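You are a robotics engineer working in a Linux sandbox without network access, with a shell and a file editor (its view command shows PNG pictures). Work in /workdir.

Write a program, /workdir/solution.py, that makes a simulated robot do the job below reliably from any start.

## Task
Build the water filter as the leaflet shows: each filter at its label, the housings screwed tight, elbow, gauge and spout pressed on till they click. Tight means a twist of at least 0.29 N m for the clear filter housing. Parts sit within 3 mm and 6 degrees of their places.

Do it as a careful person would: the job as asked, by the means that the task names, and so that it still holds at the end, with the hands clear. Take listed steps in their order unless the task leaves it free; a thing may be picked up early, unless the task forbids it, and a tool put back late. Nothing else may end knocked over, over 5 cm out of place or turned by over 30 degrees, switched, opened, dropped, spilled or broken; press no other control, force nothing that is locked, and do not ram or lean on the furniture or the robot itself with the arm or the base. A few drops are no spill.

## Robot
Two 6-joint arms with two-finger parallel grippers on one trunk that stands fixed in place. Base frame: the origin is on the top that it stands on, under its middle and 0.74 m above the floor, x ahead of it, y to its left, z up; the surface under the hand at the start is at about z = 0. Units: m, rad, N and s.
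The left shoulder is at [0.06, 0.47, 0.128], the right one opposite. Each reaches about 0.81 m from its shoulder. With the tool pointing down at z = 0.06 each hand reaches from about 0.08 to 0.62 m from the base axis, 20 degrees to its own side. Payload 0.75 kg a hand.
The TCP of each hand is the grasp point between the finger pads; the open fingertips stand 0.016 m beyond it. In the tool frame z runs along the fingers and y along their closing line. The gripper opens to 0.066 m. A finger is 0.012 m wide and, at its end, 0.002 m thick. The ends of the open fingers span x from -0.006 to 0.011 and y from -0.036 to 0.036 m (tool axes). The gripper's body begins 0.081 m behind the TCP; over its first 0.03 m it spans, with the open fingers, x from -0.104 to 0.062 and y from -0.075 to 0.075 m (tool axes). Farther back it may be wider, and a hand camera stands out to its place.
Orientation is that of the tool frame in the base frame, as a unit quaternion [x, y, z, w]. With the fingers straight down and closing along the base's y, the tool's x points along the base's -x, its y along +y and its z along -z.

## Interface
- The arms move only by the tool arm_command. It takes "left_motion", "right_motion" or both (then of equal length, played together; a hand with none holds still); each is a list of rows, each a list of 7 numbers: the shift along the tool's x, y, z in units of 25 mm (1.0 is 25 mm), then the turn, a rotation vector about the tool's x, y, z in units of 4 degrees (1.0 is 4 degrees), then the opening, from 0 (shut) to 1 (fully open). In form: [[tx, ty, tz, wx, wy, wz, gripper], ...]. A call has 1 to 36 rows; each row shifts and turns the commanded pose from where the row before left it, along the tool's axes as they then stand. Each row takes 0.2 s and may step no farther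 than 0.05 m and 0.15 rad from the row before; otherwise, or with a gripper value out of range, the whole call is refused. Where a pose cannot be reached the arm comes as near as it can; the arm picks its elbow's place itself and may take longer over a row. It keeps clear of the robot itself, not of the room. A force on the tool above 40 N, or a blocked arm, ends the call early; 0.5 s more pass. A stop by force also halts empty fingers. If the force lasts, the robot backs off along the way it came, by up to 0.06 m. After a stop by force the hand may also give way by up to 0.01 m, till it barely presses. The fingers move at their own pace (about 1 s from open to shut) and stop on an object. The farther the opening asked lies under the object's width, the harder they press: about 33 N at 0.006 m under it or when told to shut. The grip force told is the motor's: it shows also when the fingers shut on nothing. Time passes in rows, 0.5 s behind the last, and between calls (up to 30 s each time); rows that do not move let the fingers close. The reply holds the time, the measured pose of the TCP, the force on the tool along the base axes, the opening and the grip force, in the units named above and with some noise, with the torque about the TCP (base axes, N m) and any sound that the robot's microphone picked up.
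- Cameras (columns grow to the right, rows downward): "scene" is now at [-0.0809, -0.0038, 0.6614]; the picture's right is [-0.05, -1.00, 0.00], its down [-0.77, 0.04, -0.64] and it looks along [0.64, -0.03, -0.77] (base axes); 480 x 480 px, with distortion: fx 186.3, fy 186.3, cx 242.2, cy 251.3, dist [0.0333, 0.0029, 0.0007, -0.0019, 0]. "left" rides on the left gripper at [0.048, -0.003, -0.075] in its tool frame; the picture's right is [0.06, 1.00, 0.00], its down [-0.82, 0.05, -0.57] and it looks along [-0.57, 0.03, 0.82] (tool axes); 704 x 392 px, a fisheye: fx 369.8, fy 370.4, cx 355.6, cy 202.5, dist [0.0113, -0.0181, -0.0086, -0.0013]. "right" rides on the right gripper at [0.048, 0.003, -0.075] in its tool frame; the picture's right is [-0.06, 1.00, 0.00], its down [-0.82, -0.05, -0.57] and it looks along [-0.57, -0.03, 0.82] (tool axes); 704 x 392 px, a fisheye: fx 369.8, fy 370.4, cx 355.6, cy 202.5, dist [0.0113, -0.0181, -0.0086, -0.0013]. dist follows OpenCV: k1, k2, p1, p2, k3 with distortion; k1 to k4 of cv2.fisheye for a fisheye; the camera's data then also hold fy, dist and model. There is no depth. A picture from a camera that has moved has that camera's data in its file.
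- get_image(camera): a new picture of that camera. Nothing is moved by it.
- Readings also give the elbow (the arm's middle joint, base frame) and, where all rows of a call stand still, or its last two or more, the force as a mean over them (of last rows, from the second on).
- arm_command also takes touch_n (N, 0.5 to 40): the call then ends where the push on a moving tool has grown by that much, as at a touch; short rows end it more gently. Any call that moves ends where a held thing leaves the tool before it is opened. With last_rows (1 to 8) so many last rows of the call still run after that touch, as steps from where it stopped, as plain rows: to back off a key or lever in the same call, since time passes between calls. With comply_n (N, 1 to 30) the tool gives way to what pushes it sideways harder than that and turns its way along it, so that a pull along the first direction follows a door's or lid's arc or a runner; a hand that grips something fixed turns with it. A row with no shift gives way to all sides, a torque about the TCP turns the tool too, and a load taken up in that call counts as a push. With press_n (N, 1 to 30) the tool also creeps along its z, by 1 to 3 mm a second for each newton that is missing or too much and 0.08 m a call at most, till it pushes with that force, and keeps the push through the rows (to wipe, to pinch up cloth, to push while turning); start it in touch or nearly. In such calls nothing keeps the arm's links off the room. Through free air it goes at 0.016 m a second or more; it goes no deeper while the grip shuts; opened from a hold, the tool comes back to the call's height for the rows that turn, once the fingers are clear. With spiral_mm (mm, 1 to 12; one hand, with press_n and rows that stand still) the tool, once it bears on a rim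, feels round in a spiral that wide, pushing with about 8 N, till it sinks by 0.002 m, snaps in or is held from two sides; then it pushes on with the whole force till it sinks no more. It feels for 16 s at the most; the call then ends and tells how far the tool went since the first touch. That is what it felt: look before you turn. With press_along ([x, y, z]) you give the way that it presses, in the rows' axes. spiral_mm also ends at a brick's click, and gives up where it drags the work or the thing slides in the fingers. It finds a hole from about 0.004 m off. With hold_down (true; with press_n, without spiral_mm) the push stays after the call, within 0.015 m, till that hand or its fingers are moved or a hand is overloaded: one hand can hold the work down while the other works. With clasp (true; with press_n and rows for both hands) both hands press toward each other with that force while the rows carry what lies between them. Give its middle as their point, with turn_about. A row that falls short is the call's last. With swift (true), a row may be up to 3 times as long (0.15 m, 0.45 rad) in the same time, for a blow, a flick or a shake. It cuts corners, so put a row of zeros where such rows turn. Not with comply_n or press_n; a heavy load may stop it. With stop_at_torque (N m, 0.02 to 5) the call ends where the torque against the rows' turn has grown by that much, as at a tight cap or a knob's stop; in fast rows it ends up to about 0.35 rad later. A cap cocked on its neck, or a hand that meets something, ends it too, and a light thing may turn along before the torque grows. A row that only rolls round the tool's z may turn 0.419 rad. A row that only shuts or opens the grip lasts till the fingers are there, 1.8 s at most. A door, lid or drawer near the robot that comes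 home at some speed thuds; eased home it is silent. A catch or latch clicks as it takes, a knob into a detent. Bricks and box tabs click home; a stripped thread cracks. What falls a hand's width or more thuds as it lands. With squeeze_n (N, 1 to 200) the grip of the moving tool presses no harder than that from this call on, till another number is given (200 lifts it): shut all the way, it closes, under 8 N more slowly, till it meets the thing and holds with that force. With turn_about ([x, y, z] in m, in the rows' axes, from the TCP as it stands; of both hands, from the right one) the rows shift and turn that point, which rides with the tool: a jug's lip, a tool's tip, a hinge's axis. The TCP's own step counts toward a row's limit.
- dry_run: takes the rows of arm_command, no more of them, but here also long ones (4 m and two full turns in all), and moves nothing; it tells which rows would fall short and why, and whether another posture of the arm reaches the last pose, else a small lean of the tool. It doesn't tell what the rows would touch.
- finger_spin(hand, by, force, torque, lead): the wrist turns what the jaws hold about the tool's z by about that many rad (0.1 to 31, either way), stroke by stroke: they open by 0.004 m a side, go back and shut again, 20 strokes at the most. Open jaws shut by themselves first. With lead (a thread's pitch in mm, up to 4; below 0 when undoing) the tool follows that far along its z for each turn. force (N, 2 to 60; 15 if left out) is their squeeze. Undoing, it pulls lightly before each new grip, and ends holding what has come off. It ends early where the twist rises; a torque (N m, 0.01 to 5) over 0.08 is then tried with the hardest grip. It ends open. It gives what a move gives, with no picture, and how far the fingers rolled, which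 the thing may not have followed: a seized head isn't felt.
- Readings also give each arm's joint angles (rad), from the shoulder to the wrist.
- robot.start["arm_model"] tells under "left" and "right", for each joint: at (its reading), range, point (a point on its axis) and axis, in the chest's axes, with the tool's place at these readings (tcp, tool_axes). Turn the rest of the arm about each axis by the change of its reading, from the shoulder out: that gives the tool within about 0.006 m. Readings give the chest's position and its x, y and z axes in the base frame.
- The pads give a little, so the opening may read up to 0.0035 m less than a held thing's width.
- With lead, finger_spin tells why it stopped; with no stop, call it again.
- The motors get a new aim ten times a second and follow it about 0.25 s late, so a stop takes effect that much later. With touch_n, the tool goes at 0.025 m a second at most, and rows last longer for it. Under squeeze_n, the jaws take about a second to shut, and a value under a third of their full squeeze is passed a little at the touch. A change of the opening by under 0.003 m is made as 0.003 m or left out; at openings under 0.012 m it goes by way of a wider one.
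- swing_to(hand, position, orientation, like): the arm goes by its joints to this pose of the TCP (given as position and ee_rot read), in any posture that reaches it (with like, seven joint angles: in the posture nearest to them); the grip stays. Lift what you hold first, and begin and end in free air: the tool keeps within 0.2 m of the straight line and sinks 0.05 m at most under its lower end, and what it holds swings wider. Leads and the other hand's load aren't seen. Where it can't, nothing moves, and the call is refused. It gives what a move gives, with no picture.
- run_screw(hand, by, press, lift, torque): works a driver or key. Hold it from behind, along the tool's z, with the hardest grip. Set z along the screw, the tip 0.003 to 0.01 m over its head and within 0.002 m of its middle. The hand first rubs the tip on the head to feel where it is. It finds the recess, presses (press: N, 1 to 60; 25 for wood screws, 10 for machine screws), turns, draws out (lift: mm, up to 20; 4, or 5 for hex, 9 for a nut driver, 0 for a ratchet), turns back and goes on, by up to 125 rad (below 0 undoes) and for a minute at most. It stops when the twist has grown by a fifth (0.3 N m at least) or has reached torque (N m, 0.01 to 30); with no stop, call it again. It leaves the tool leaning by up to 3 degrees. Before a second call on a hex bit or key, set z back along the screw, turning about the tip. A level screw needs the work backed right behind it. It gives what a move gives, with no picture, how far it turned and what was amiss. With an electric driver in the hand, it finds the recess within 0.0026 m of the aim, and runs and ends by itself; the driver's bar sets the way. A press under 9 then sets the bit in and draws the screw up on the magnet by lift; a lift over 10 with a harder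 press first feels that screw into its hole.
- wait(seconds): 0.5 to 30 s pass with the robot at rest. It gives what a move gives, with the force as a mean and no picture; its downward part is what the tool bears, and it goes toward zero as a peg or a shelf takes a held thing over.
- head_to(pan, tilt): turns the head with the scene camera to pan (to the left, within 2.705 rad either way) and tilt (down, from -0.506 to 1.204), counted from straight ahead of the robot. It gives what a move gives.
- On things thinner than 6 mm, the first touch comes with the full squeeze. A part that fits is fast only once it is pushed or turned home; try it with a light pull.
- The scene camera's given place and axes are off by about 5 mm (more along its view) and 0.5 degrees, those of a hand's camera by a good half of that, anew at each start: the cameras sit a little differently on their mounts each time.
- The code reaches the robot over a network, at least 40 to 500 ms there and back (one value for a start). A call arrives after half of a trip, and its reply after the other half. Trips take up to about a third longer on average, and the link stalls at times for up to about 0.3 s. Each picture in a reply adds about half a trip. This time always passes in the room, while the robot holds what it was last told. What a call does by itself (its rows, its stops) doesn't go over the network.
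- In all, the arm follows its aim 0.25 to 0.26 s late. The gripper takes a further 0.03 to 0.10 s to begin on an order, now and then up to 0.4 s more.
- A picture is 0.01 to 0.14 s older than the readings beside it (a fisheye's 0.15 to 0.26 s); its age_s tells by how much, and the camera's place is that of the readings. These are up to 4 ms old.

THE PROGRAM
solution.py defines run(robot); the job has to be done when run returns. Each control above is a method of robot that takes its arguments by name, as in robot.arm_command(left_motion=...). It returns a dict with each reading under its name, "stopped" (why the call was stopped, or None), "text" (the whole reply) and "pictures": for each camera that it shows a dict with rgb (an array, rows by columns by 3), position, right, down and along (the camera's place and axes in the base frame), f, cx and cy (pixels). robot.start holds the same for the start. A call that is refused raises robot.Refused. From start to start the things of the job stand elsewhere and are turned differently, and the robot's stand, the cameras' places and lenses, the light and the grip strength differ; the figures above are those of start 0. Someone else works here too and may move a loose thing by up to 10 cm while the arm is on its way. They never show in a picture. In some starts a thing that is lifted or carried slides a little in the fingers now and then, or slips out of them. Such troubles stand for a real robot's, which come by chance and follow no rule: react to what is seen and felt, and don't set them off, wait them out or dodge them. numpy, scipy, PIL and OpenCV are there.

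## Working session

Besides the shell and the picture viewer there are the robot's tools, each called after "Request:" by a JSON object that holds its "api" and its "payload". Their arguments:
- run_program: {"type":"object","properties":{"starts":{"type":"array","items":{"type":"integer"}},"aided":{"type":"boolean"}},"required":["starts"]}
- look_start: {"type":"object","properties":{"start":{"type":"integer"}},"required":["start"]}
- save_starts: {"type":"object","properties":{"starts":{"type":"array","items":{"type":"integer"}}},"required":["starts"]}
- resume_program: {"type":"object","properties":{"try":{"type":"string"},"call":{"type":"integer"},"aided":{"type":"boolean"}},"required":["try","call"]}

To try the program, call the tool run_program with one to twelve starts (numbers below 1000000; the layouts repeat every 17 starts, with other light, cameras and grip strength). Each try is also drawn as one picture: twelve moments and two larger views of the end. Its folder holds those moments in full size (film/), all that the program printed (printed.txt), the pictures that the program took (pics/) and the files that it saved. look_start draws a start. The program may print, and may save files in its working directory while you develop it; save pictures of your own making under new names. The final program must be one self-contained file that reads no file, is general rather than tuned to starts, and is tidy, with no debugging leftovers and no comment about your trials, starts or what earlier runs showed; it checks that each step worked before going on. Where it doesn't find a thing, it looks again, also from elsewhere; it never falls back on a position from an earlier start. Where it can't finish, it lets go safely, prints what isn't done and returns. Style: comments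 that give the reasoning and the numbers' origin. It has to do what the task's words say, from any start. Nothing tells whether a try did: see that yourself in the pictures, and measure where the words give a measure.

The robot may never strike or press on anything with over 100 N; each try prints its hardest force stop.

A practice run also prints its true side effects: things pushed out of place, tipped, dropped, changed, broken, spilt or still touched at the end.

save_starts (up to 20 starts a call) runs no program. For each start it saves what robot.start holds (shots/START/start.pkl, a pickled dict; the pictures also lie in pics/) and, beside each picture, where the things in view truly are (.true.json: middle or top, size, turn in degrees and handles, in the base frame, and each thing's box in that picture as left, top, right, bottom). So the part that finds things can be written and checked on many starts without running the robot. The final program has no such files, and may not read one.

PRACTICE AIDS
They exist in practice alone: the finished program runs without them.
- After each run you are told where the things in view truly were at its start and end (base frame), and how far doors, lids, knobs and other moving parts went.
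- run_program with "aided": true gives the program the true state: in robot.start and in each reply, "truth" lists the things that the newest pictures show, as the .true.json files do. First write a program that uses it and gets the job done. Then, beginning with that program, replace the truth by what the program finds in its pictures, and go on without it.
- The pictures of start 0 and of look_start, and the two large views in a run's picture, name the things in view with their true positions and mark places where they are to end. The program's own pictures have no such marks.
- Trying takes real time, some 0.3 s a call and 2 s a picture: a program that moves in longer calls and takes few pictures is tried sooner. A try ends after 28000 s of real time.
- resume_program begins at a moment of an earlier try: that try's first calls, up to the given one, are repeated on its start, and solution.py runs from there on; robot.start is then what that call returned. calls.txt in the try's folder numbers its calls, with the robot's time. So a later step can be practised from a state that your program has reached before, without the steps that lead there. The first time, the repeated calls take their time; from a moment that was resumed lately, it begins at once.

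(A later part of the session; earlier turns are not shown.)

View /workdir/runs/002_start13/pics/000_scene.png

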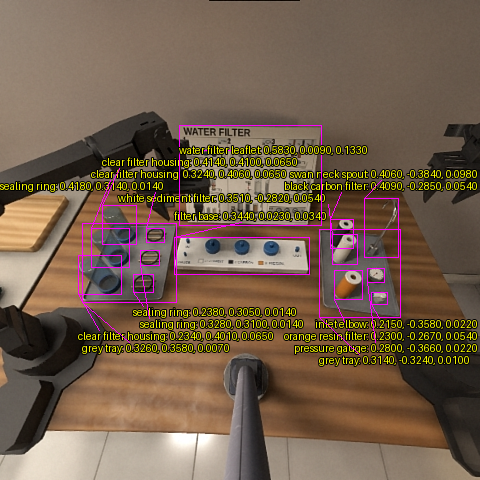

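View /workdir/shots/13/pics/000_right.png

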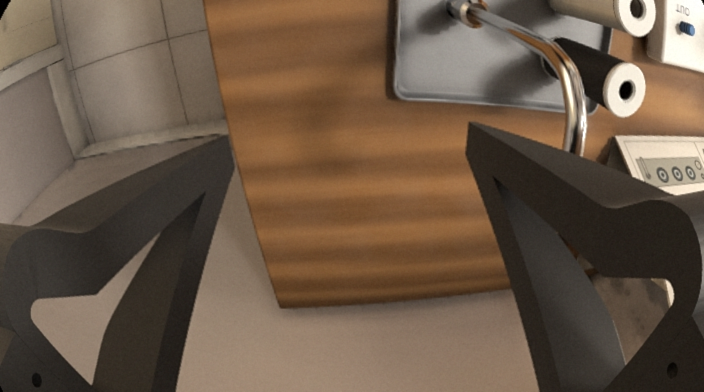

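```bash
mkdir -p /workdir/dev; cd /workdir; cat > dev/lib0.py <<'E'
import pickle, numpy as np, cv2
from scipy.spatial.transform import Rotation as Rot
from PIL import Image
np.set_printoptions(precision=4, suppress=True, linewidth=160)
DOWN = np.array([[-1,0,0],[0,1,0],[0,0,-1.]])
def Rz(a): return Rot.from_euler('z', a, degrees=True).as_matrix()
def Ry(a): return Rot.from_euler('y', a, degrees=True).as_matrix()
def Rx(a): return Rot.from_euler('x', a, degrees=True).as_matrix()
class Bot:
    def __init__(s, robot):
        s.r = robot; s.last = robot.start; s.log=[]; s.n=0
        s.g = {'left':1.,'right':1.}
    def pose(s,h):
        return np.array(s.last[h+'_position']), Rot.from_quat(s.last[h+'_ee_rot']).as_matrix()
    def rows(s,p0,R0,p1,R1,g,step=0.03,astep=0.12):
        rv = Rot.from_matrix(R0.T@R1).as_rotvec()
        n = int(max(1,np.ceil(np.linalg.norm(p1-p0)/step),np.ceil(np.linalg.norm(rv)/astep)))
        out=[];R=R0
        for i in range(n):
            out.append([*(R.T@(p1-p0)/n/0.025),*(np.degrees(rv)/n/4),g])
            R=R@Rot.from_rotvec(rv/n).as_matrix()
        return [[float(x) for x in r] for r in out]
    def cmd(s,h,rows,**kw):
        for i in range(0,len(rows),36):
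            s.last = s.r.arm_command(**{h+'_motion':rows[i:i+36]},**kw)
            if s.last['stopped']: print('STOPPED',s.last['stopped']); break
        return s.last
    def move(s,h,p,R=None,g=None,**kw):
        p0,R0=s.pose(h)
        if R is None: R=R0
        if g is not None: s.g[h]=g
        s.cmd(h,s.rows(p0,R0,np.array(p,float),R,s.g[h]),**kw)
        p1,R1=s.pose(h)
        print('move',h,np.array(p),'err mm',(p1-p)*1000,'deg',np.degrees(Rot.from_matrix(R1@R.T).as_rotvec()),'F',s.last[h+'_wrist_force'],'t',s.last['time'])
    def snap(s,c,name=''):
        r=s.r.get_image(camera=c)
        s.log.append((name,c,r,{k:v for k,v in s.last.items() if k!='pictures'}))
        return r
    def save(s):
        pickle.dump(s.log,open('log.pkl','wb'))
E
cat dev/lib0.py > solution.py; cat >> solution.py <<'E'
def run(robot):
    b=Bot(robot)
    print([a for a in dir(robot) if not a.startswith('_')])
    print(robot.start.get('truth'))
    b.move('left',[0.33,0.12,0.28],DOWN)
    print(b.last['text']); print(b.last.keys(), b.last['pictures'].keys())
    for i in range(3):
        b.cmd('left',[[0,0,0,0,0,0,1]]*2); print(b.pose('left')[0], b.last['time'])
    for y in (0.13,0.01,-0.11):
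        for z,x in ((0.28,0.42),(0.18,0.39)):
            b.move('left',[x,y,z],Ry(-35)@DOWN)
            r=b.snap('left')
    print(r['text'], r.keys())
    b.move('left',[0.3,0.2,0.3],DOWN)
    b.move('left',[0.35,0.47,0.3],DOWN)
    b.snap('scene')
    b.save()
E
```

```text
(no output)
```

Request:
{"api": "run_program", "payload": {"starts": [13], "aided": true}}

```text
start 13: the program ran to its end; ended at 20 s after 19 calls; force stops 0; side effects: none; picture: runs/003_start13/film.png
truly, at the start (base frame, m): filter base middle [0.344, 0.023, 0.034], turned -90.0 degrees; sealing ring middle [0.238, 0.305, 0.014], turned -87.0 degrees; white sediment filter middle [0.351, -0.282, 0.054], turned -62.0 degrees; sealing ring middle [0.328, 0.31, 0.014], turned -87.0 degrees; black carbon filter middle [0.409, -0.285, 0.054], turned -96.0 degrees; sealing ring middle [0.418, 0.314, 0.014], turned -87.0 degrees; orange resin filter middle [0.23, -0.267, 0.054], turned -96.0 degrees; clear filter housing middle [0.234, 0.401, 0.065], turned -87.0 degrees; clear filter housing middle [0.324, 0.406, 0.065], turned -87.0 degrees; clear filter housing middle [0.414, 0.41, 0.065], turned -87.0 degrees; inlet elbow middle [0.215, -0.358, 0.022], turned -96.0 degrees; pressure gauge middle [0.28, -0.366, 0.022], turned -96.0 degrees; swan neck spout middle [0.406, -0.384, 0.098], turned 84.0 degrees; grey tray middle [0.314, -0.324, 0.01], turned -96.0 degrees; grey tray middle [0.326, 0.358, 0.007], turned -87.0 degrees; water filter leaflet middle [0.583, 0.009, 0.133], turned -90.0 degrees
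truly, at the end (base frame, m): filter base middle [0.344, 0.023, 0.034], turned -90.0 degrees; sealing ring middle [0.238, 0.305, 0.014], turned -87.0 degrees; white sediment filter middle [0.351, -0.282, 0.054], turned -62.0 degrees; sealing ring middle [0.328, 0.31, 0.014], turned -87.0 degrees; black carbon filter middle [0.409, -0.285, 0.054], turned -96.0 degrees; sealing ring middle [0.418, 0.314, 0.014], turned -87.0 degrees; orange resin filter middle [0.23, -0.267, 0.054], turned -96.0 degrees; clear filter housing middle [0.234, 0.401, 0.065], turned -87.0 degrees; clear filter housing middle [0.324, 0.406, 0.065], turned -87.0 degrees; clear filter housing middle [0.414, 0.41, 0.065], turned -87.0 degrees; inlet elbow middle [0.215, -0.358, 0.022], turned -96.0 degrees; pressure gauge middle [0.28, -0.366, 0.022], turned -96.0 degrees; swan neck spout middle [0.406, -0.384, 0.098], turned 84.0 degrees; grey tray middle [0.314, -0.324, 0.01], turned -96.0 degrees; grey tray middle [0.326, 0.358, 0.007], turned -87.0 degrees
: [0.583, 0.009, 0.133], 'size': [0.42, 0.193, 0.265], 'yaw': -90.0, 'tilt': 0, 'foot_top_z': [0.0, 0.265]}]
move left [0.33 0.12 0.28] err mm [0.1 1.6 0.9] deg [ 0.2292  0.1146 -0.1146] F [-3.4, 4.7, -4.2] t 1.2
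time: 1.2
left_position: [0.3301, 0.1216, 0.2809]
left_ee_rot: [0.001, 1.0, 0.002, -0.001]
left_wrist_force: [-3.4, 4.7, -4.2]
left_moment: [-0.12, 0.0, -0.04]
left_finger_gap: 0.066
left_gripper_force: 0.1
left_joint angles: [0.911, 0.337, 0.0, 0.932, 0.0, 1.876, 0.909]
left_elbow: [0.1548, 0.3469, 0.392]
right_position: [0.396, -0.471, 0.2257]
right_ee_rot: [0.001, 1.0, 0.0, -0.005]
right_wrist_force: [0.3, 0.0, -0.1]
right_moment: [0.0, 0.07, 0.02]
right_finger_gap: 0.066
right_gripper_force: 0.1
right_joint angles: [-0.002, -0.07, 0.0, 1.662, 0.0, 1.562, -0.002]
right_elbow: [0.0977, -0.47, 0.4311]
left joints allow a turn about the tool's z of: [3.84, -2.094]
chest position: [0.0, 0.0001, 0.1281]
chest axes: [[1.0, 0.0, 0.0], [0.0, 1.0, 0.0], [0.0, 0.0, 1.0]]
head pan, tilt: [0.037, 0.967]
dict_keys(['stopped', 'text', 'time', 'left_position', 'left_ee_rot', 'left_wrist_force', 'left_moment', 'left_finger_gap', 'left_gripper_force', 'left_joint angles', 'left_elbow', 'right_position', 'right_ee_rot', 'right_wrist_force', 'right_moment', 'right_finger_gap', 'right_gripper_force', 'right_joint angles', 'right_elbow', "left joints allow a turn about the tool's z of", 'chest position', 'chest axes', 'head pan, tilt', 'truth', 'pictures']) dict_keys([])
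[0.3303 0.1212 0.2817] 2.2
[0.3303 0.1211 0.2818] 3.3
[0.3304 0.1211 0.2818] 4.3
move left [0.42 0.13 0.28] err mm [ 1.4 -2.5 -8.9] deg [0.5465 0.9209 0.1723] F [4.7, -6.1, 2.6] t 6.2
move left [0.39 0.13 0.18] err mm [ 0.9 -0.1  0.8] deg [ 0.0059 -0.2754  0.3623] F [4.0, -5.5, 0.0] t 7.8
move left [0.42 0.01 0.28] err mm [-3.   3.7  9.3] deg [-1.0929 -1.0001 -0.3446] F [-2.3, 4.3, -0.3] t 9.9
move left [0.39 0.01 0.18] err mm [  0.   -0.1 -15.2] deg [ 1.4499  0.6681 -0.0237] F [3.8, -7.9, -0.2] t 11.8
move left [ 0.42 -0.11  0.28] err mm [-20.3  78.4 -61.4] deg [ 0.1093 -0.1662  0.0345] F [-1.0, 2.6, -0.1] t 13.3
move left [ 0.39 -0.11  0.18] err mm [ 9.7 78.  38.2] deg [-0.0344 -0.0224  0.1092] F [-1.4, 2.2, -0.4] t 14.3
taken dict_keys(['stopped', 'text', 'taken', 'truth', 'pictures'])
move left [0.3 0.2 0.3] err mm [ 2.7 -3.3 -3.8] deg [-0.1146 -0.3438 -0.1146] F [3.1, -4.1, 2.4] t 17.0
move left [0.35 0.47 0.3 ] err mm [-3.7  4.8 -1.4] deg [-0.9167  0.4584  0.1146] F [-2.8, -0.9, -3.2] t 19.8
```

```bash
cd /workdir/runs/003_start13; ls . pics film; cat calls.txt; head -c 3000 printed.txt; python3 -c "
import pickle,numpy as np
from PIL import Image
L=pickle.load(open('log.pkl','rb'))
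ims=[l[2]['pictures']['left']['rgb'][::-1,::-1] for l in L[:6]]
Image.fromarray(np.vstack([np.hstack(ims[i*2:i*2+2]) for i in range(3)])).save('/tmp/a.png')
print(L[0][2]['taken'],L[0][2]['text'])
"
```

```text
.:
calls.txt
film
film.png
log.pkl
pics
printed.txt
solution.py

film:
00_0s.png
01_0s.png
02_6s.png
03_6s.png
04_12s.png
05_12s.png
06_17s.png
07_17s.png
08_20s.png
09_20s.png
10_20s.png
11_20s.png

pics:
000_left.json
000_left.png
000_right.json
000_right.png
000_scene.json
000_scene.png
007_left.json
007_left.png
009_left.json
009_left.png
011_left.json
011_left.png
014_left.json
014_left.png
016_left.json
016_left.png
018_left.json
018_left.png
022_scene.json
022_scene.png
1 1.2 s arm_command
2 2.2 s arm_command
3 3.3 s arm_command
4 4.3 s arm_command
5 6.2 s arm_command
6 6.3 s get_image
7 7.8 s arm_command
8 7.9 s get_image
9 9.9 s arm_command
10 10.1 s get_image
11 11.8 s arm_command
12 11.9 s get_image
13 13.3 s arm_command
14 13.4 s get_image
15 14.3 s arm_command
16 14.5 s get_image
17 17.0 s arm_command
18 19.8 s arm_command
19 19.9 s get_image
['Refused', 'start']
[{'name': 'filter base', 'centre': [0.344, 0.023, 0.034], 'size': [0.4, 0.11, 0.068], 'yaw': -90.0, 'tilt': 0, 'foot_top_z': [0.0, 0.068]}, {'name': 'sealing ring', 'centre': [0.238, 0.305, 0.014], 'size': [0.057, 0.057, 0.004], 'yaw': -87.0, 'tilt': 0, 'foot_top_z': [0.012, 0.016]}, {'name': 'white sediment filter', 'centre': [0.351, -0.282, 0.054], 'size': [0.038, 0.038, 0.1], 'yaw': -62.0, 'tilt': 0, 'foot_top_z': [0.004, 0.104]}, {'name': 'sealing ring', 'centre': [0.328, 0.31, 0.014], 'size': [0.057, 0.057, 0.004], 'yaw': -87.0, 'tilt': 0, 'foot_top_z': [0.012, 0.016]}, {'name': 'black carbon filter', 'centre': [0.409, -0.285, 0.054], 'size': [0.038, 0.038, 0.1], 'yaw': -96.0, 'tilt': 0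, 'foot_top_z': [0.004, 0.104]}, {'name': 'sealing ring', 'centre': [0.418, 0.314, 0.014], 'size': [0.057, 0.057, 0.004], 'yaw': -87.0, 'tilt': 0, 'foot_top_z': [0.012, 0.016]}, {'name': 'orange resin filter', 'centre': [0.23, -0.267, 0.054], 'size': [0.038, 0.038, 0.1], 'yaw': -96.0, 'tilt': 0, 'foot_top_z': [0.004, 0.104]}, {'name': 'clear filter housing', 'centre': [0.234, 0.401, 0.065], 'size': [0.057, 0.057, 0.122], 'yaw': -87.0, 'tilt': 0, 'foot_top_z': [0.004, 0.126]}, {'name': 'clear filter housing', 'centre': [0.324, 0.406, 0.065], 'size': [0.057, 0.057, 0.122], 'yaw': -87.0, 'tilt': 0, 'foot_top_z': [0.004, 0.126]}, {'name': 'clear filter housing', 'centre': [0.414, 0.41, 0.065], 'size': [0.057, 0.057, 0.122], 'yaw': -87.0, 'tilt': 0, 'foot_top_z': [0.004, 0.126]}, {'name': 'inlet elbow', 'centre': [0.215, -0.358, 0.022], 'size': [0.038, 0.022, 0.036], 'yaw': -96.0, 'tilt': 0, 'foot_top_z': [0.004, 0.04]}, {'name': 'pressure gauge', 'centre': [0.28, -0.366, 0.022], 'size': [0.04, 0.04, 0.036], 'yaw': -96.0, 'tilt': 0, 'foot_top_z': [0.004, 0.04]}, {'name': 'swan neck spout', 'centre': [0.406, -0.384, 0.098], 'size': [0.022, 0.087, 0.191], 'yaw': 84.0, 'tilt': 3, 'foot_top_z': [0.0, 0.195]}, {'name': 'grey tray', 'centre': [0.314, -0.324, 0.01], 'size': [0.2, 0.28, 0.02], 'yaw': -96.0, 'tilt': 0, 'foot_top_z': [0.0, 0.02]}, {'name': 'grey tray', 'centre': [0.326, 0.358, 0.007], 'size': [0.22, 0.28, 0.013], 'yaw': -87.0, 'tilt': 0, 'foot_top_z': [0.0, 0.013]}, {'name': 'water filter leaflet', 'centre': [0.583, 0.009, 0.133], 'size': [0.42, 0.193, 0.265], 'yaw': -90.0, 'tilt': 0, 'foot_top_z': [0.0, 0.265]}]
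move left [0.33 0.12 0.28] err mm [0.1 1.6 0.9] deg [ 0.2292  0.1146 -0.1146] F [-3.4, 4.7, -4.2] t 1.2
time: 1.2
left_position: [0.3301, 0.1216, 0.2809]
left_ee_rot: [0.001, 1.0, 0.002, -0.001]
left_wrist_force: [-3.4, 4.7, -4.2]
left_moment: [-0.12, 0.0, -0.04]
left_finger_gap: 0.066
left_gripper_force: 0.1
left_joint angles: [0.911, 0.337, 0.0, 0.932, 0.0, 1.876, 0.909]
left_elbow: [0.1548, 0.3469, 0.392]
right_position: [0.396, -0.471, 0.2257]
right_ee_rot: [0.001, 1.0, 0.0, -0.005]
right_wrist_force: [0.3, 0.0, -0.1]
right_moment: [0.0, 0.07, 0.02]
right_finger_gap: 0.066
right_gripper_force: 0.1
right_joint angles: [-0.002 taken
```

View /tmp/a.png

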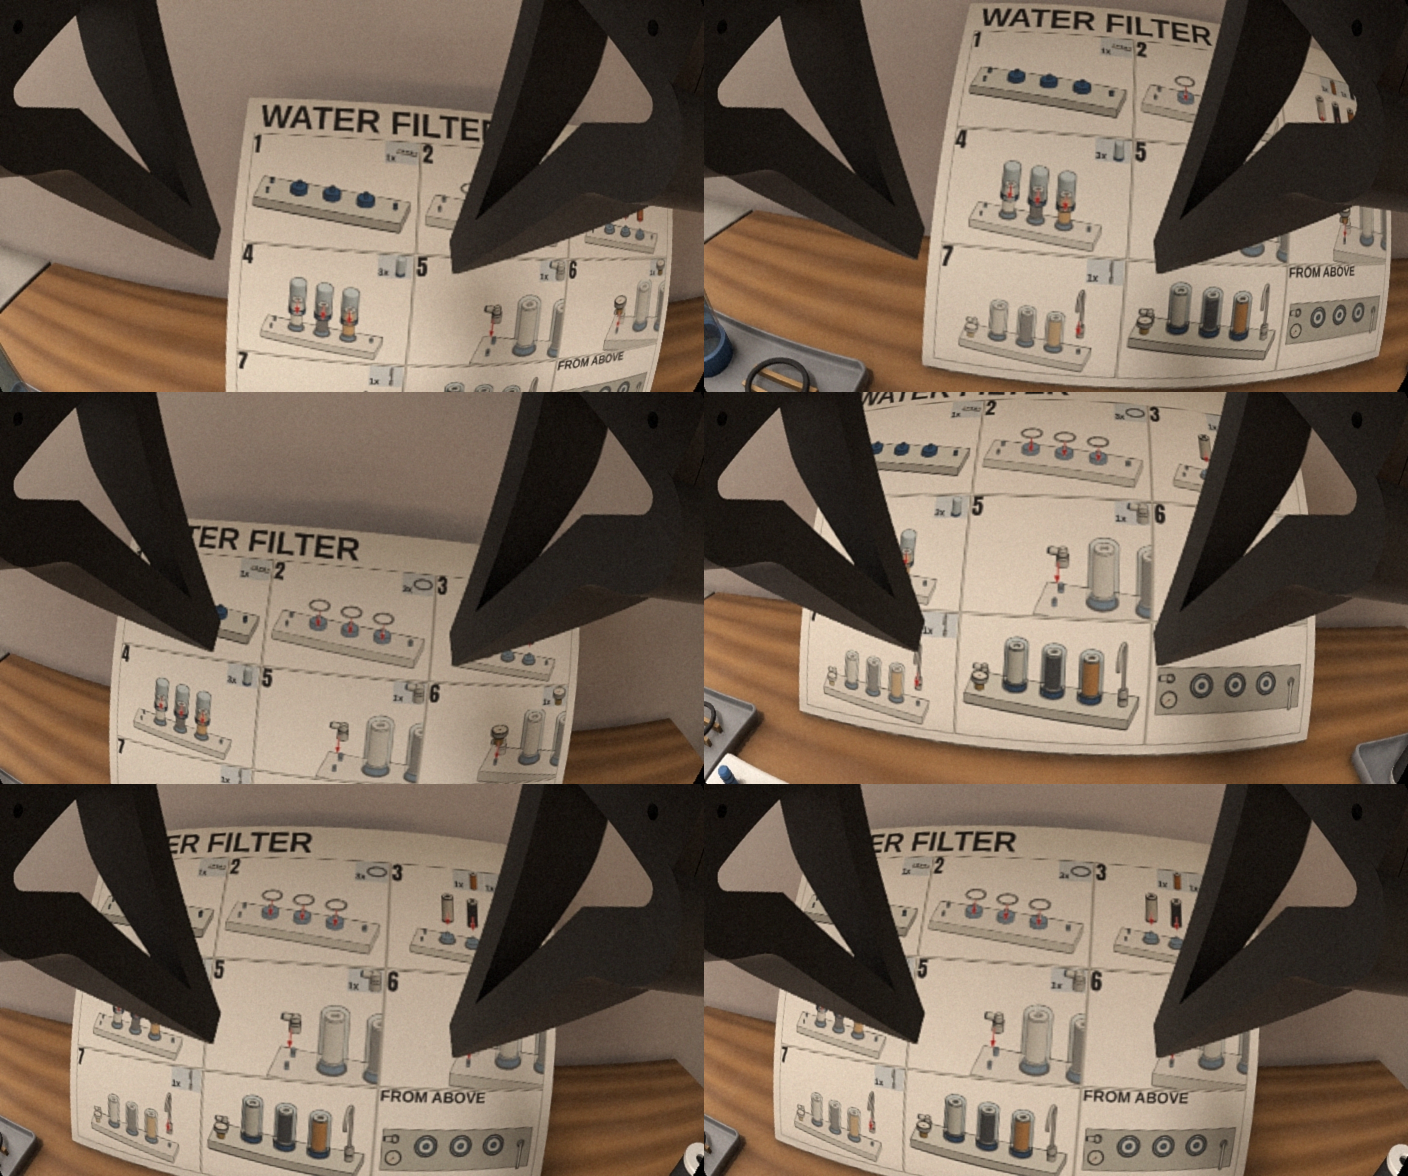

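View /workdir/runs/003_start13/film.png

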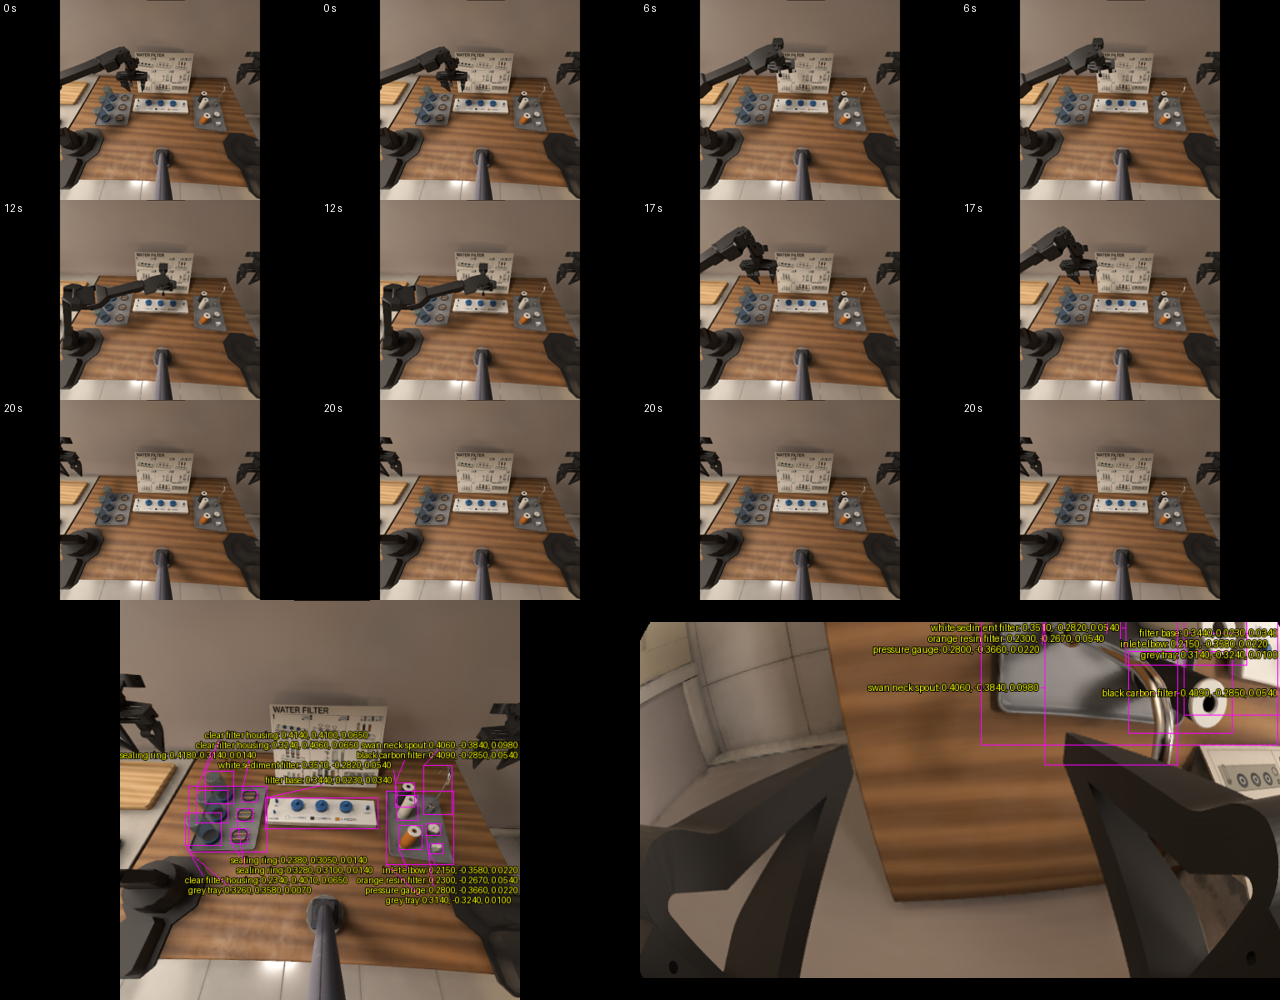

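```bash
cd /workdir; cat > dev/lib0.py <<'E'
import pickle, numpy as np, cv2
from scipy.spatial.transform import Rotation as Rot
from PIL import Image
np.set_printoptions(precision=4, suppress=True, linewidth=160)
DOWN = np.array([[-1,0,0],[0,1,0],[0,0,-1.]])
def Rz(a): return Rot.from_euler('z', a, degrees=True).as_matrix()
def Ry(a): return Rot.from_euler('y', a, degrees=True).as_matrix()
def Rx(a): return Rot.from_euler('x', a, degrees=True).as_matrix()
class Bot:
    def __init__(s, robot):
        s.r = robot; s.last = robot.start; s.log=[]; s.n=0; s.moves=[]
        s.g = {'left':1.,'right':1.}
        s.c = {h:s.pose(h) for h in s.g}
    def pose(s,h):
        return np.array(s.last[h+'_position']), Rot.from_quat(s.last[h+'_ee_rot']).as_matrix()
    def rows(s,p0,R0,p1,R1,g,step=0.03,astep=0.12):
        rv = Rot.from_matrix(R0.T@R1).as_rotvec()
        n = int(max(1,np.ceil(np.linalg.norm(p1-p0)/step),np.ceil(np.linalg.norm(rv)/astep)))
        out=[];R=R0
        for i in range(n):
            out.append([*(R.T@(p1-p0)/n/0.025),*(np.degrees(rv)/n/4),g])
            R=R@Rot.from_rotvec(rv/n).as_matrix()
        return [[float(x) for x in r] for r in out]
    def cmd(s,h,rows,**kw):
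        for i in range(0,len(rows),36):
            s.last = s.r.arm_command(**{h+'_motion':rows[i:i+36]},**kw)
            if s.last['stopped']: print('STOPPED',s.last['stopped']); break
        return s.last
    def move(s,h,p,R=None,g=None,step=0.03,still=1,quiet=False,**kw):
        p0,R0=s.c[h]; p=np.array(p,float)
        if R is None: R=R0
        if g is not None: s.g[h]=g
        s.cmd(h,s.rows(p0,R0,p,R,s.g[h],step)+[[0,0,0,0,0,0,s.g[h]]]*still,**kw)
        s.c[h]=(p,R)
        p1,R1=s.pose(h)
        s.moves.append((h,p,R,{k:v for k,v in s.last.items() if k not in('pictures','text')}))
        if not quiet: print('move',h,p,'err mm',np.round((p1-p)*1000,1),'deg',np.round(np.degrees(Rot.from_matrix(R1@R.T).as_rotvec()),2),'F',s.last[h+'_wrist_force'],'t',s.last['time'])
    def snap(s,c,name=''):
        r=s.r.get_image(camera=c)
        s.log.append((name,c,r,{k:v for k,v in s.last.items() if k!='pictures'}))
        return r
    def save(s):
        pickle.dump(s.log,open('log.pkl','wb'));pickle.dump(s.moves,open('moves.pkl','wb'))
E
cat dev/lib0.py > solution.py; cat >> solution.py <<'E'
def run(robot):
    b=Bot(robot)
    print(robot.dry_run(left_motion=[[0,0,0,0,0,0,1]]))
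    print(robot.dry_run(left_motion=[[-4,0,0,0,0,0,1],[-20,0,0,0,0,0,1]]))
    h='left'
    b.move(h,[0.30,0.10,0.12],DOWN); b.snap(h)
    b.move(h,[0.33,0.10,0.10],DOWN); b.snap(h)
    b.move(h,[0.31,0.19,0.085],DOWN); b.snap(h)
    b.move(h,[0.30,0.29,0.085],DOWN); b.snap(h)
    b.move(h,[0.28,0.29,0.18],DOWN)
    b.move(h,[0.28,0.40,0.18],DOWN); b.snap(h)
    b.move(h,[0.28,0.2,0.2],DOWN)
    b.move(h,[0.32,0.22,0.10],Rz(80)@Ry(-10)@DOWN); b.snap(h)
    b.move(h,[0.28,0.2,0.2],DOWN)
    b.move(h,[0.22,0.12,0.05],Ry(-25)@DOWN); b.snap(h)
    b.move(h,[0.28,0.2,0.25],DOWN)
    b.move(h,[0.3,0.4,0.25],DOWN)
    h='right'
    b.move(h,[0.39,-0.47,0.28],DOWN)
    b.move(h,[0.22,-0.40,0.22],DOWN); b.snap(h)
    b.move(h,[0.19,-0.37,0.08],DOWN); b.snap(h)
    b.move(h,[0.25,-0.37,0.07],DOWN); b.snap(h)
    b.move(h,[0.22,-0.40,0.22],DOWN)
    b.move(h,[0.27,-0.48,0.12],Rz(70)@DOWN)
    b.move(h,[0.25,-0.48,0.05],Rz(80)@Ry(-25)@DOWN); b.snap(h)
    b.move(h,[0.38,-0.52,0.10],Rz(80)@Ry(-30)@DOWN); b.snap(h)
    b.move(h,[0.3,-0.48,0.28],DOWN)
    b.move(h,[0.3,-0.15,0.28],DOWN)
    b.move(h,[0.47,-0.12,0.2],Ry(-35)@DOWN); b.snap(h)
    b.move(h,[0.455,-0.12,0.13],Ry(-35)@DOWN); b.snap(h)
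    b.move(h,[0.445,-0.12,0.075],Ry(-15)@DOWN); b.snap(h)
    b.move(h,[0.3,-0.12,0.2],DOWN)
    b.move(h,[0.31,-0.1,0.1],DOWN); b.snap(h)
    b.move(h,[0.3,-0.12,0.25],DOWN)
    b.save()
E
```

```text
(no output)
```

Request:
{"api": "run_program", "payload": {"starts": [13], "aided": true}}

```text
start 13: the program ran to its end; ended at 62 s after 46 calls; force stops 0; side effects: none; picture: runs/004_start13/film.png
truly, at the start (base frame, m): filter base middle [0.344, 0.023, 0.034], turned -90.0 degrees; sealing ring middle [0.238, 0.305, 0.014], turned -87.0 degrees; white sediment filter middle [0.351, -0.282, 0.054], turned -62.0 degrees; sealing ring middle [0.328, 0.31, 0.014], turned -87.0 degrees; black carbon filter middle [0.409, -0.285, 0.054], turned -96.0 degrees; sealing ring middle [0.418, 0.314, 0.014], turned -87.0 degrees; orange resin filter middle [0.23, -0.267, 0.054], turned -96.0 degrees; clear filter housing middle [0.234, 0.401, 0.065], turned -87.0 degrees; clear filter housing middle [0.324, 0.406, 0.065], turned -87.0 degrees; clear filter housing middle [0.414, 0.41, 0.065], turned -87.0 degrees; inlet elbow middle [0.215, -0.358, 0.022], turned -96.0 degrees; pressure gauge middle [0.28, -0.366, 0.022], turned -96.0 degrees; swan neck spout middle [0.406, -0.384, 0.098], turned 84.0 degrees; grey tray middle [0.314, -0.324, 0.01], turned -96.0 degrees; grey tray middle [0.326, 0.358, 0.007], turned -87.0 degrees; water filter leaflet middle [0.583, 0.009, 0.133], turned -90.0 degrees
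truly, at the end (base frame, m): filter base middle [0.344, 0.023, 0.034], turned -90.0 degrees; sealing ring middle [0.238, 0.305, 0.014], turned -87.0 degrees; white sediment filter middle [0.351, -0.282, 0.054], turned -62.0 degrees; sealing ring middle [0.328, 0.31, 0.014], turned -87.0 degrees; black carbon filter middle [0.409, -0.285, 0.054], turned -96.0 degrees; sealing ring middle [0.418, 0.314, 0.014], turned -87.0 degrees; orange resin filter middle [0.23, -0.267, 0.054], turned -96.0 degrees; clear filter housing middle [0.234, 0.401, 0.065], turned -87.0 degrees; clear filter housing middle [0.324, 0.406, 0.065], turned -87.0 degrees; clear filter housing middle [0.414, 0.41, 0.065], turned -87.0 degrees; inlet elbow middle [0.215, -0.358, 0.022], turned -96.0 degrees; pressure gauge middle [0.28, -0.366, 0.022], turned -96.0 degrees; swan neck spout middle [0.406, -0.384, 0.098], turned 84.0 degrees; grey tray middle [0.326, 0.358, 0.007], turned -87.0 degrees; grey tray middle [0.314, -0.324, 0.01], turned -96.0 degrees; water filter leaflet middle [0.583, 0.009, 0.133], turned -90.0 degrees
move left [0.28 0.29 0.18] err mm [-0.9  1.3 -5.7] deg [0.23 0.69 0.11] F [0.5, -0.2, -2.3] t 9.1
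move left [0.28 0.4  0.18] err mm [ 1.4 -1.5 -0.9] deg [-0.46  0.    0.  ] F [3.2, -0.9, 0.9] t 10.7
move left [0.28 0.2  0.2 ] err mm [-0.8  2.1  0.1] deg [-0.23  0.    0.11] F [-2.1, 2.6, -2.2] t 13.1
move left [0.32 0.22 0.1 ] err mm [-0.1 -2.   3.9] deg [-0.58 -0.35 -0.3 ] F [-0.5, 0.0, 1.6] t 16.5
move left [0.28 0.2  0.2 ] err mm [ 0.6  1.4 -6.4] deg [0.57 0.46 0.46] F [0.8, -0.8, -2.6] t 20.0
move left [0.22 0.12 0.05] err mm [ 1.8 -0.6  3.9] deg [-0.19 -0.29  0.31] F [0.3, 1.1, 1.4] t 22.3
move left [0.28 0.2  0.25] err mm [-0.9 -0.4 -1.1] deg [0.   0.   0.11] F [-2.4, 2.0, -2.8] t 24.9
move left [0.3  0.4  0.25] err mm [ 2.6 -0.4 -0.5] deg [-0.57  0.11  0.23] F [4.1, 0.1, 0.7] t 27.2
move right [ 0.39 -0.47  0.28] err mm [ 1.4 -0.9 -6.3] deg [ 0.    1.03 -0.11] F [0.3, -0.2, -2.1] t 28.4
move right [ 0.22 -0.4   0.22] err mm [-0.1 -1.1  0.5] deg [-0.23 -0.23  0.  ] F [2.9, -0.2, 2.3] t 30.7
move right [ 0.19 -0.37  0.08] err mm [ 1.9 -1.1  2. ] deg [ 0.   -0.69 -0.23] F [0.4, -0.9, 1.8] t 32.7
move right [ 0.25 -0.37  0.07] err mm [-1.7 -2.1 -0.8] deg [-0.34  0.   -0.11] F [-2.6, -1.3, 0.1] t 34.3
move right [ 0.22 -0.4   0.22] err mm [-1.1 -0.3 -3.2] deg [-0.34  0.34 -0.11] F [1.0, 0.8, -2.6] t 36.7
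move right [ 0.27 -0.48  0.12] err mm [ 1.1 -0.1  2.5] deg [-0.05 -0.73 -0.11] F [0.3, -0.7, 1.7] t 39.8
move right [ 0.25 -0.48  0.05] err mm [ 2.8 -1.1  2.6] deg [-0.48 -0.76  0.1 ] F [-0.3, -0.1, 2.9] t 41.4
move right [ 0.38 -0.52  0.1 ] err mm [-1.8 -0.2  0.2] deg [ 0.07 -0.37  0.08] F [-3.9, 2.1, -1.0] t 43.5
move right [ 0.3  -0.48  0.28] err mm [-0.4 -0.3 -2.6] deg [0.23 0.34 0.  ] F [-0.7, -0.5, -3.1] t 47.1
move right [ 0.3  -0.15  0.28] err mm [-1.2 -0.3 -2.1] deg [-0.57 -0.11  0.11] F [-2.8, -4.3, -4.1] t 50.1
move right [ 0.47 -0.12  0.2 ] err mm [-2.3  0.  -0.1] deg [-0.54  0.2   0.19] F [-1.7, -1.9, 0.7] t 52.4
move right [ 0.455 -0.12   0.13 ] err mm [ 0.3 -1.6  1.6] deg [-0.36 -0.17  0.01] F [-0.5, 0.2, 2.2] t 54.0
move right [ 0.445 -0.12   0.075] err mm [-1.5 -2.8 -1.5] deg [-0.6  -0.29  0.15] F [-4.1, -4.0, -0.9] t 55.6
move right [ 0.3  -0.12  0.2 ] err mm [  0.   -0.7 -13.6] deg [-1.95  0.46  0.46] F [0.3, 1.2, -2.4] t 58.3
move right [ 0.31 -0.1   0.1 ] err mm [ 2.  -1.3  1.4] deg [-0.46 -0.57  0.23] F [0.3, -0.2, 1.1] t 59.9
move right [ 0.3  -0.12  0.25] err mm [  0.1   2.5 -12.8] deg [-1.83  0.46  0.23] F [0.4, 0.9, -3.0] t 62.1
```

```bash
cd /workdir; cat > dev/mont.py <<'E'
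import sys,pickle,numpy as np,cv2
from PIL import Image
# usage: mont.py rundir idxs out [cols]
L=pickle.load(open(sys.argv[1]+'/log.pkl','rb'))
idx=eval(sys.argv[2]); cols=int(sys.argv[4]) if len(sys.argv)>4 else 2
ims=[]
for i in idx:
    l=L[i]; im=l[2]['pictures'][l[1]]['rgb']
    if l[1]=='scene': im=cv2.resize(im[140:140+196,64:64+352],(704,392),interpolation=cv2.INTER_CUBIC)
    else: im=im[::-1,::-1]
    im=np.ascontiguousarray(im); cv2.putText(im,f'{i} {l[0]}',(5,20),0,0.6,(255,255,0),1); ims.append(im)
while len(ims)%cols: ims.append(ims[0]*0)
Image.fromarray(np.vstack([np.hstack(ims[i:i+cols]) for i in range(0,len(ims),cols)])).save(sys.argv[3])
E
head -c 2500 runs/004_start13/printed.txt; python3 dev/mont.py runs/004_start13 "range(0,8)" /tmp/a.png;python3 dev/mont.py runs/004_start13 "range(8,16)" /tmp/b.png
```

```text
{'stopped': None, 'text': 'every row is in reach', 'every row is in reach': '', 'truth': [{'name': 'filter base', 'centre': [0.344, 0.023, 0.034], 'size': [0.4, 0.11, 0.068], 'yaw': -90.0, 'tilt': 0, 'foot_top_z': [0.0, 0.068]}, {'name': 'sealing ring', 'centre': [0.238, 0.305, 0.014], 'size': [0.057, 0.057, 0.004], 'yaw': -87.0, 'tilt': 0, 'foot_top_z': [0.012, 0.016]}, {'name': 'white sediment filter', 'centre': [0.351, -0.282, 0.054], 'size': [0.038, 0.038, 0.1], 'yaw': -62.0, 'tilt': 0, 'foot_top_z': [0.004, 0.104]}, {'name': 'sealing ring', 'centre': [0.328, 0.31, 0.014], 'size': [0.057, 0.057, 0.004], 'yaw': -87.0, 'tilt': 0, 'foot_top_z': [0.012, 0.016]}, {'name': 'black carbon filter', 'centre': [0.409, -0.285, 0.054], 'size': [0.038, 0.038, 0.1], 'yaw': -96.0, 'tilt': 0, 'foot_top_z': [0.004, 0.104]}, {'name': 'sealing ring', 'centre': [0.418, 0.314, 0.014], 'size': [0.057, 0.057, 0.004], 'yaw': -87.0, 'tilt': 0, 'foot_top_z': [0.012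, 0.016]}, {'name': 'orange resin filter', 'centre': [0.23, -0.267, 0.054], 'size': [0.038, 0.038, 0.1], 'yaw': -96.0, 'tilt': 0, 'foot_top_z': [0.004, 0.104]}, {'name': 'clear filter housing', 'centre': [0.234, 0.401, 0.065], 'size': [0.057, 0.057, 0.122], 'yaw': -87.0, 'tilt': 0, 'foot_top_z': [0.004, 0.126]}, {'name': 'clear filter housing', 'centre': [0.324, 0.406, 0.065], 'size': [0.057, 0.057, 0.122], 'yaw': -87.0, 'tilt': 0, 'foot_top_z': [0.004, 0.126]}, {'name': 'clear filter housing', 'centre': [0.414, 0.41, 0.065], 'size': [0.057, 0.057, 0.122], 'yaw': -87.0, 'tilt': 0, 'foot_top_z': [0.004, 0.126]}, {'name': 'inlet elbow', 'centre': [0.215, -0.358, 0.022], 'size': [0.038, 0.022, 0.036], 'yaw': -96.0, 'tilt': 0, 'foot_top_z': [0.004, 0.04]}, {'name': 'pressure gauge', 'centre': [0.28, -0.366, 0.022], 'size': [0.04, 0.04, 0.036], 'yaw': -96.0, 'tilt': 0, 'foot_top_z': [0.004, 0.04]}, {'name': 'swan neck spout', 'centre': [0.406, -0.384, 0.098], 'size': [0.022, 0.087, 0.191], 'yaw': 84.0, 'tilt': 3, 'foot_top_z': [0.0, 0.195]}, {'name': 'grey tray', 'centre': [0.314, -0.324, 0.01], 'size': [0.2, 0.28, 0.02], 'yaw': -96.0, 'tilt': 0, 'foot_top_z': [0.0, 0.02]}, {'name': 'grey tray', 'centre': [0.326, 0.358, 0.007], 'size': [0.22, 0.28, 0.013], 'yaw': -87.0, 'tilt': 0, 'foot_top_z': [0.0, 0.013]}, {'name': 'water filter leaflet', 'centre': [0.583, 0.009, 0.133], 'size': [0.42, 0.193, 0.265], 'yaw': -90.0, 'tilt': 0, 'foot_top_z': [0.0, 0.265]}], 'pictures': {}}
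{'stopped': None, 'text': 'left hand would fall sho
```

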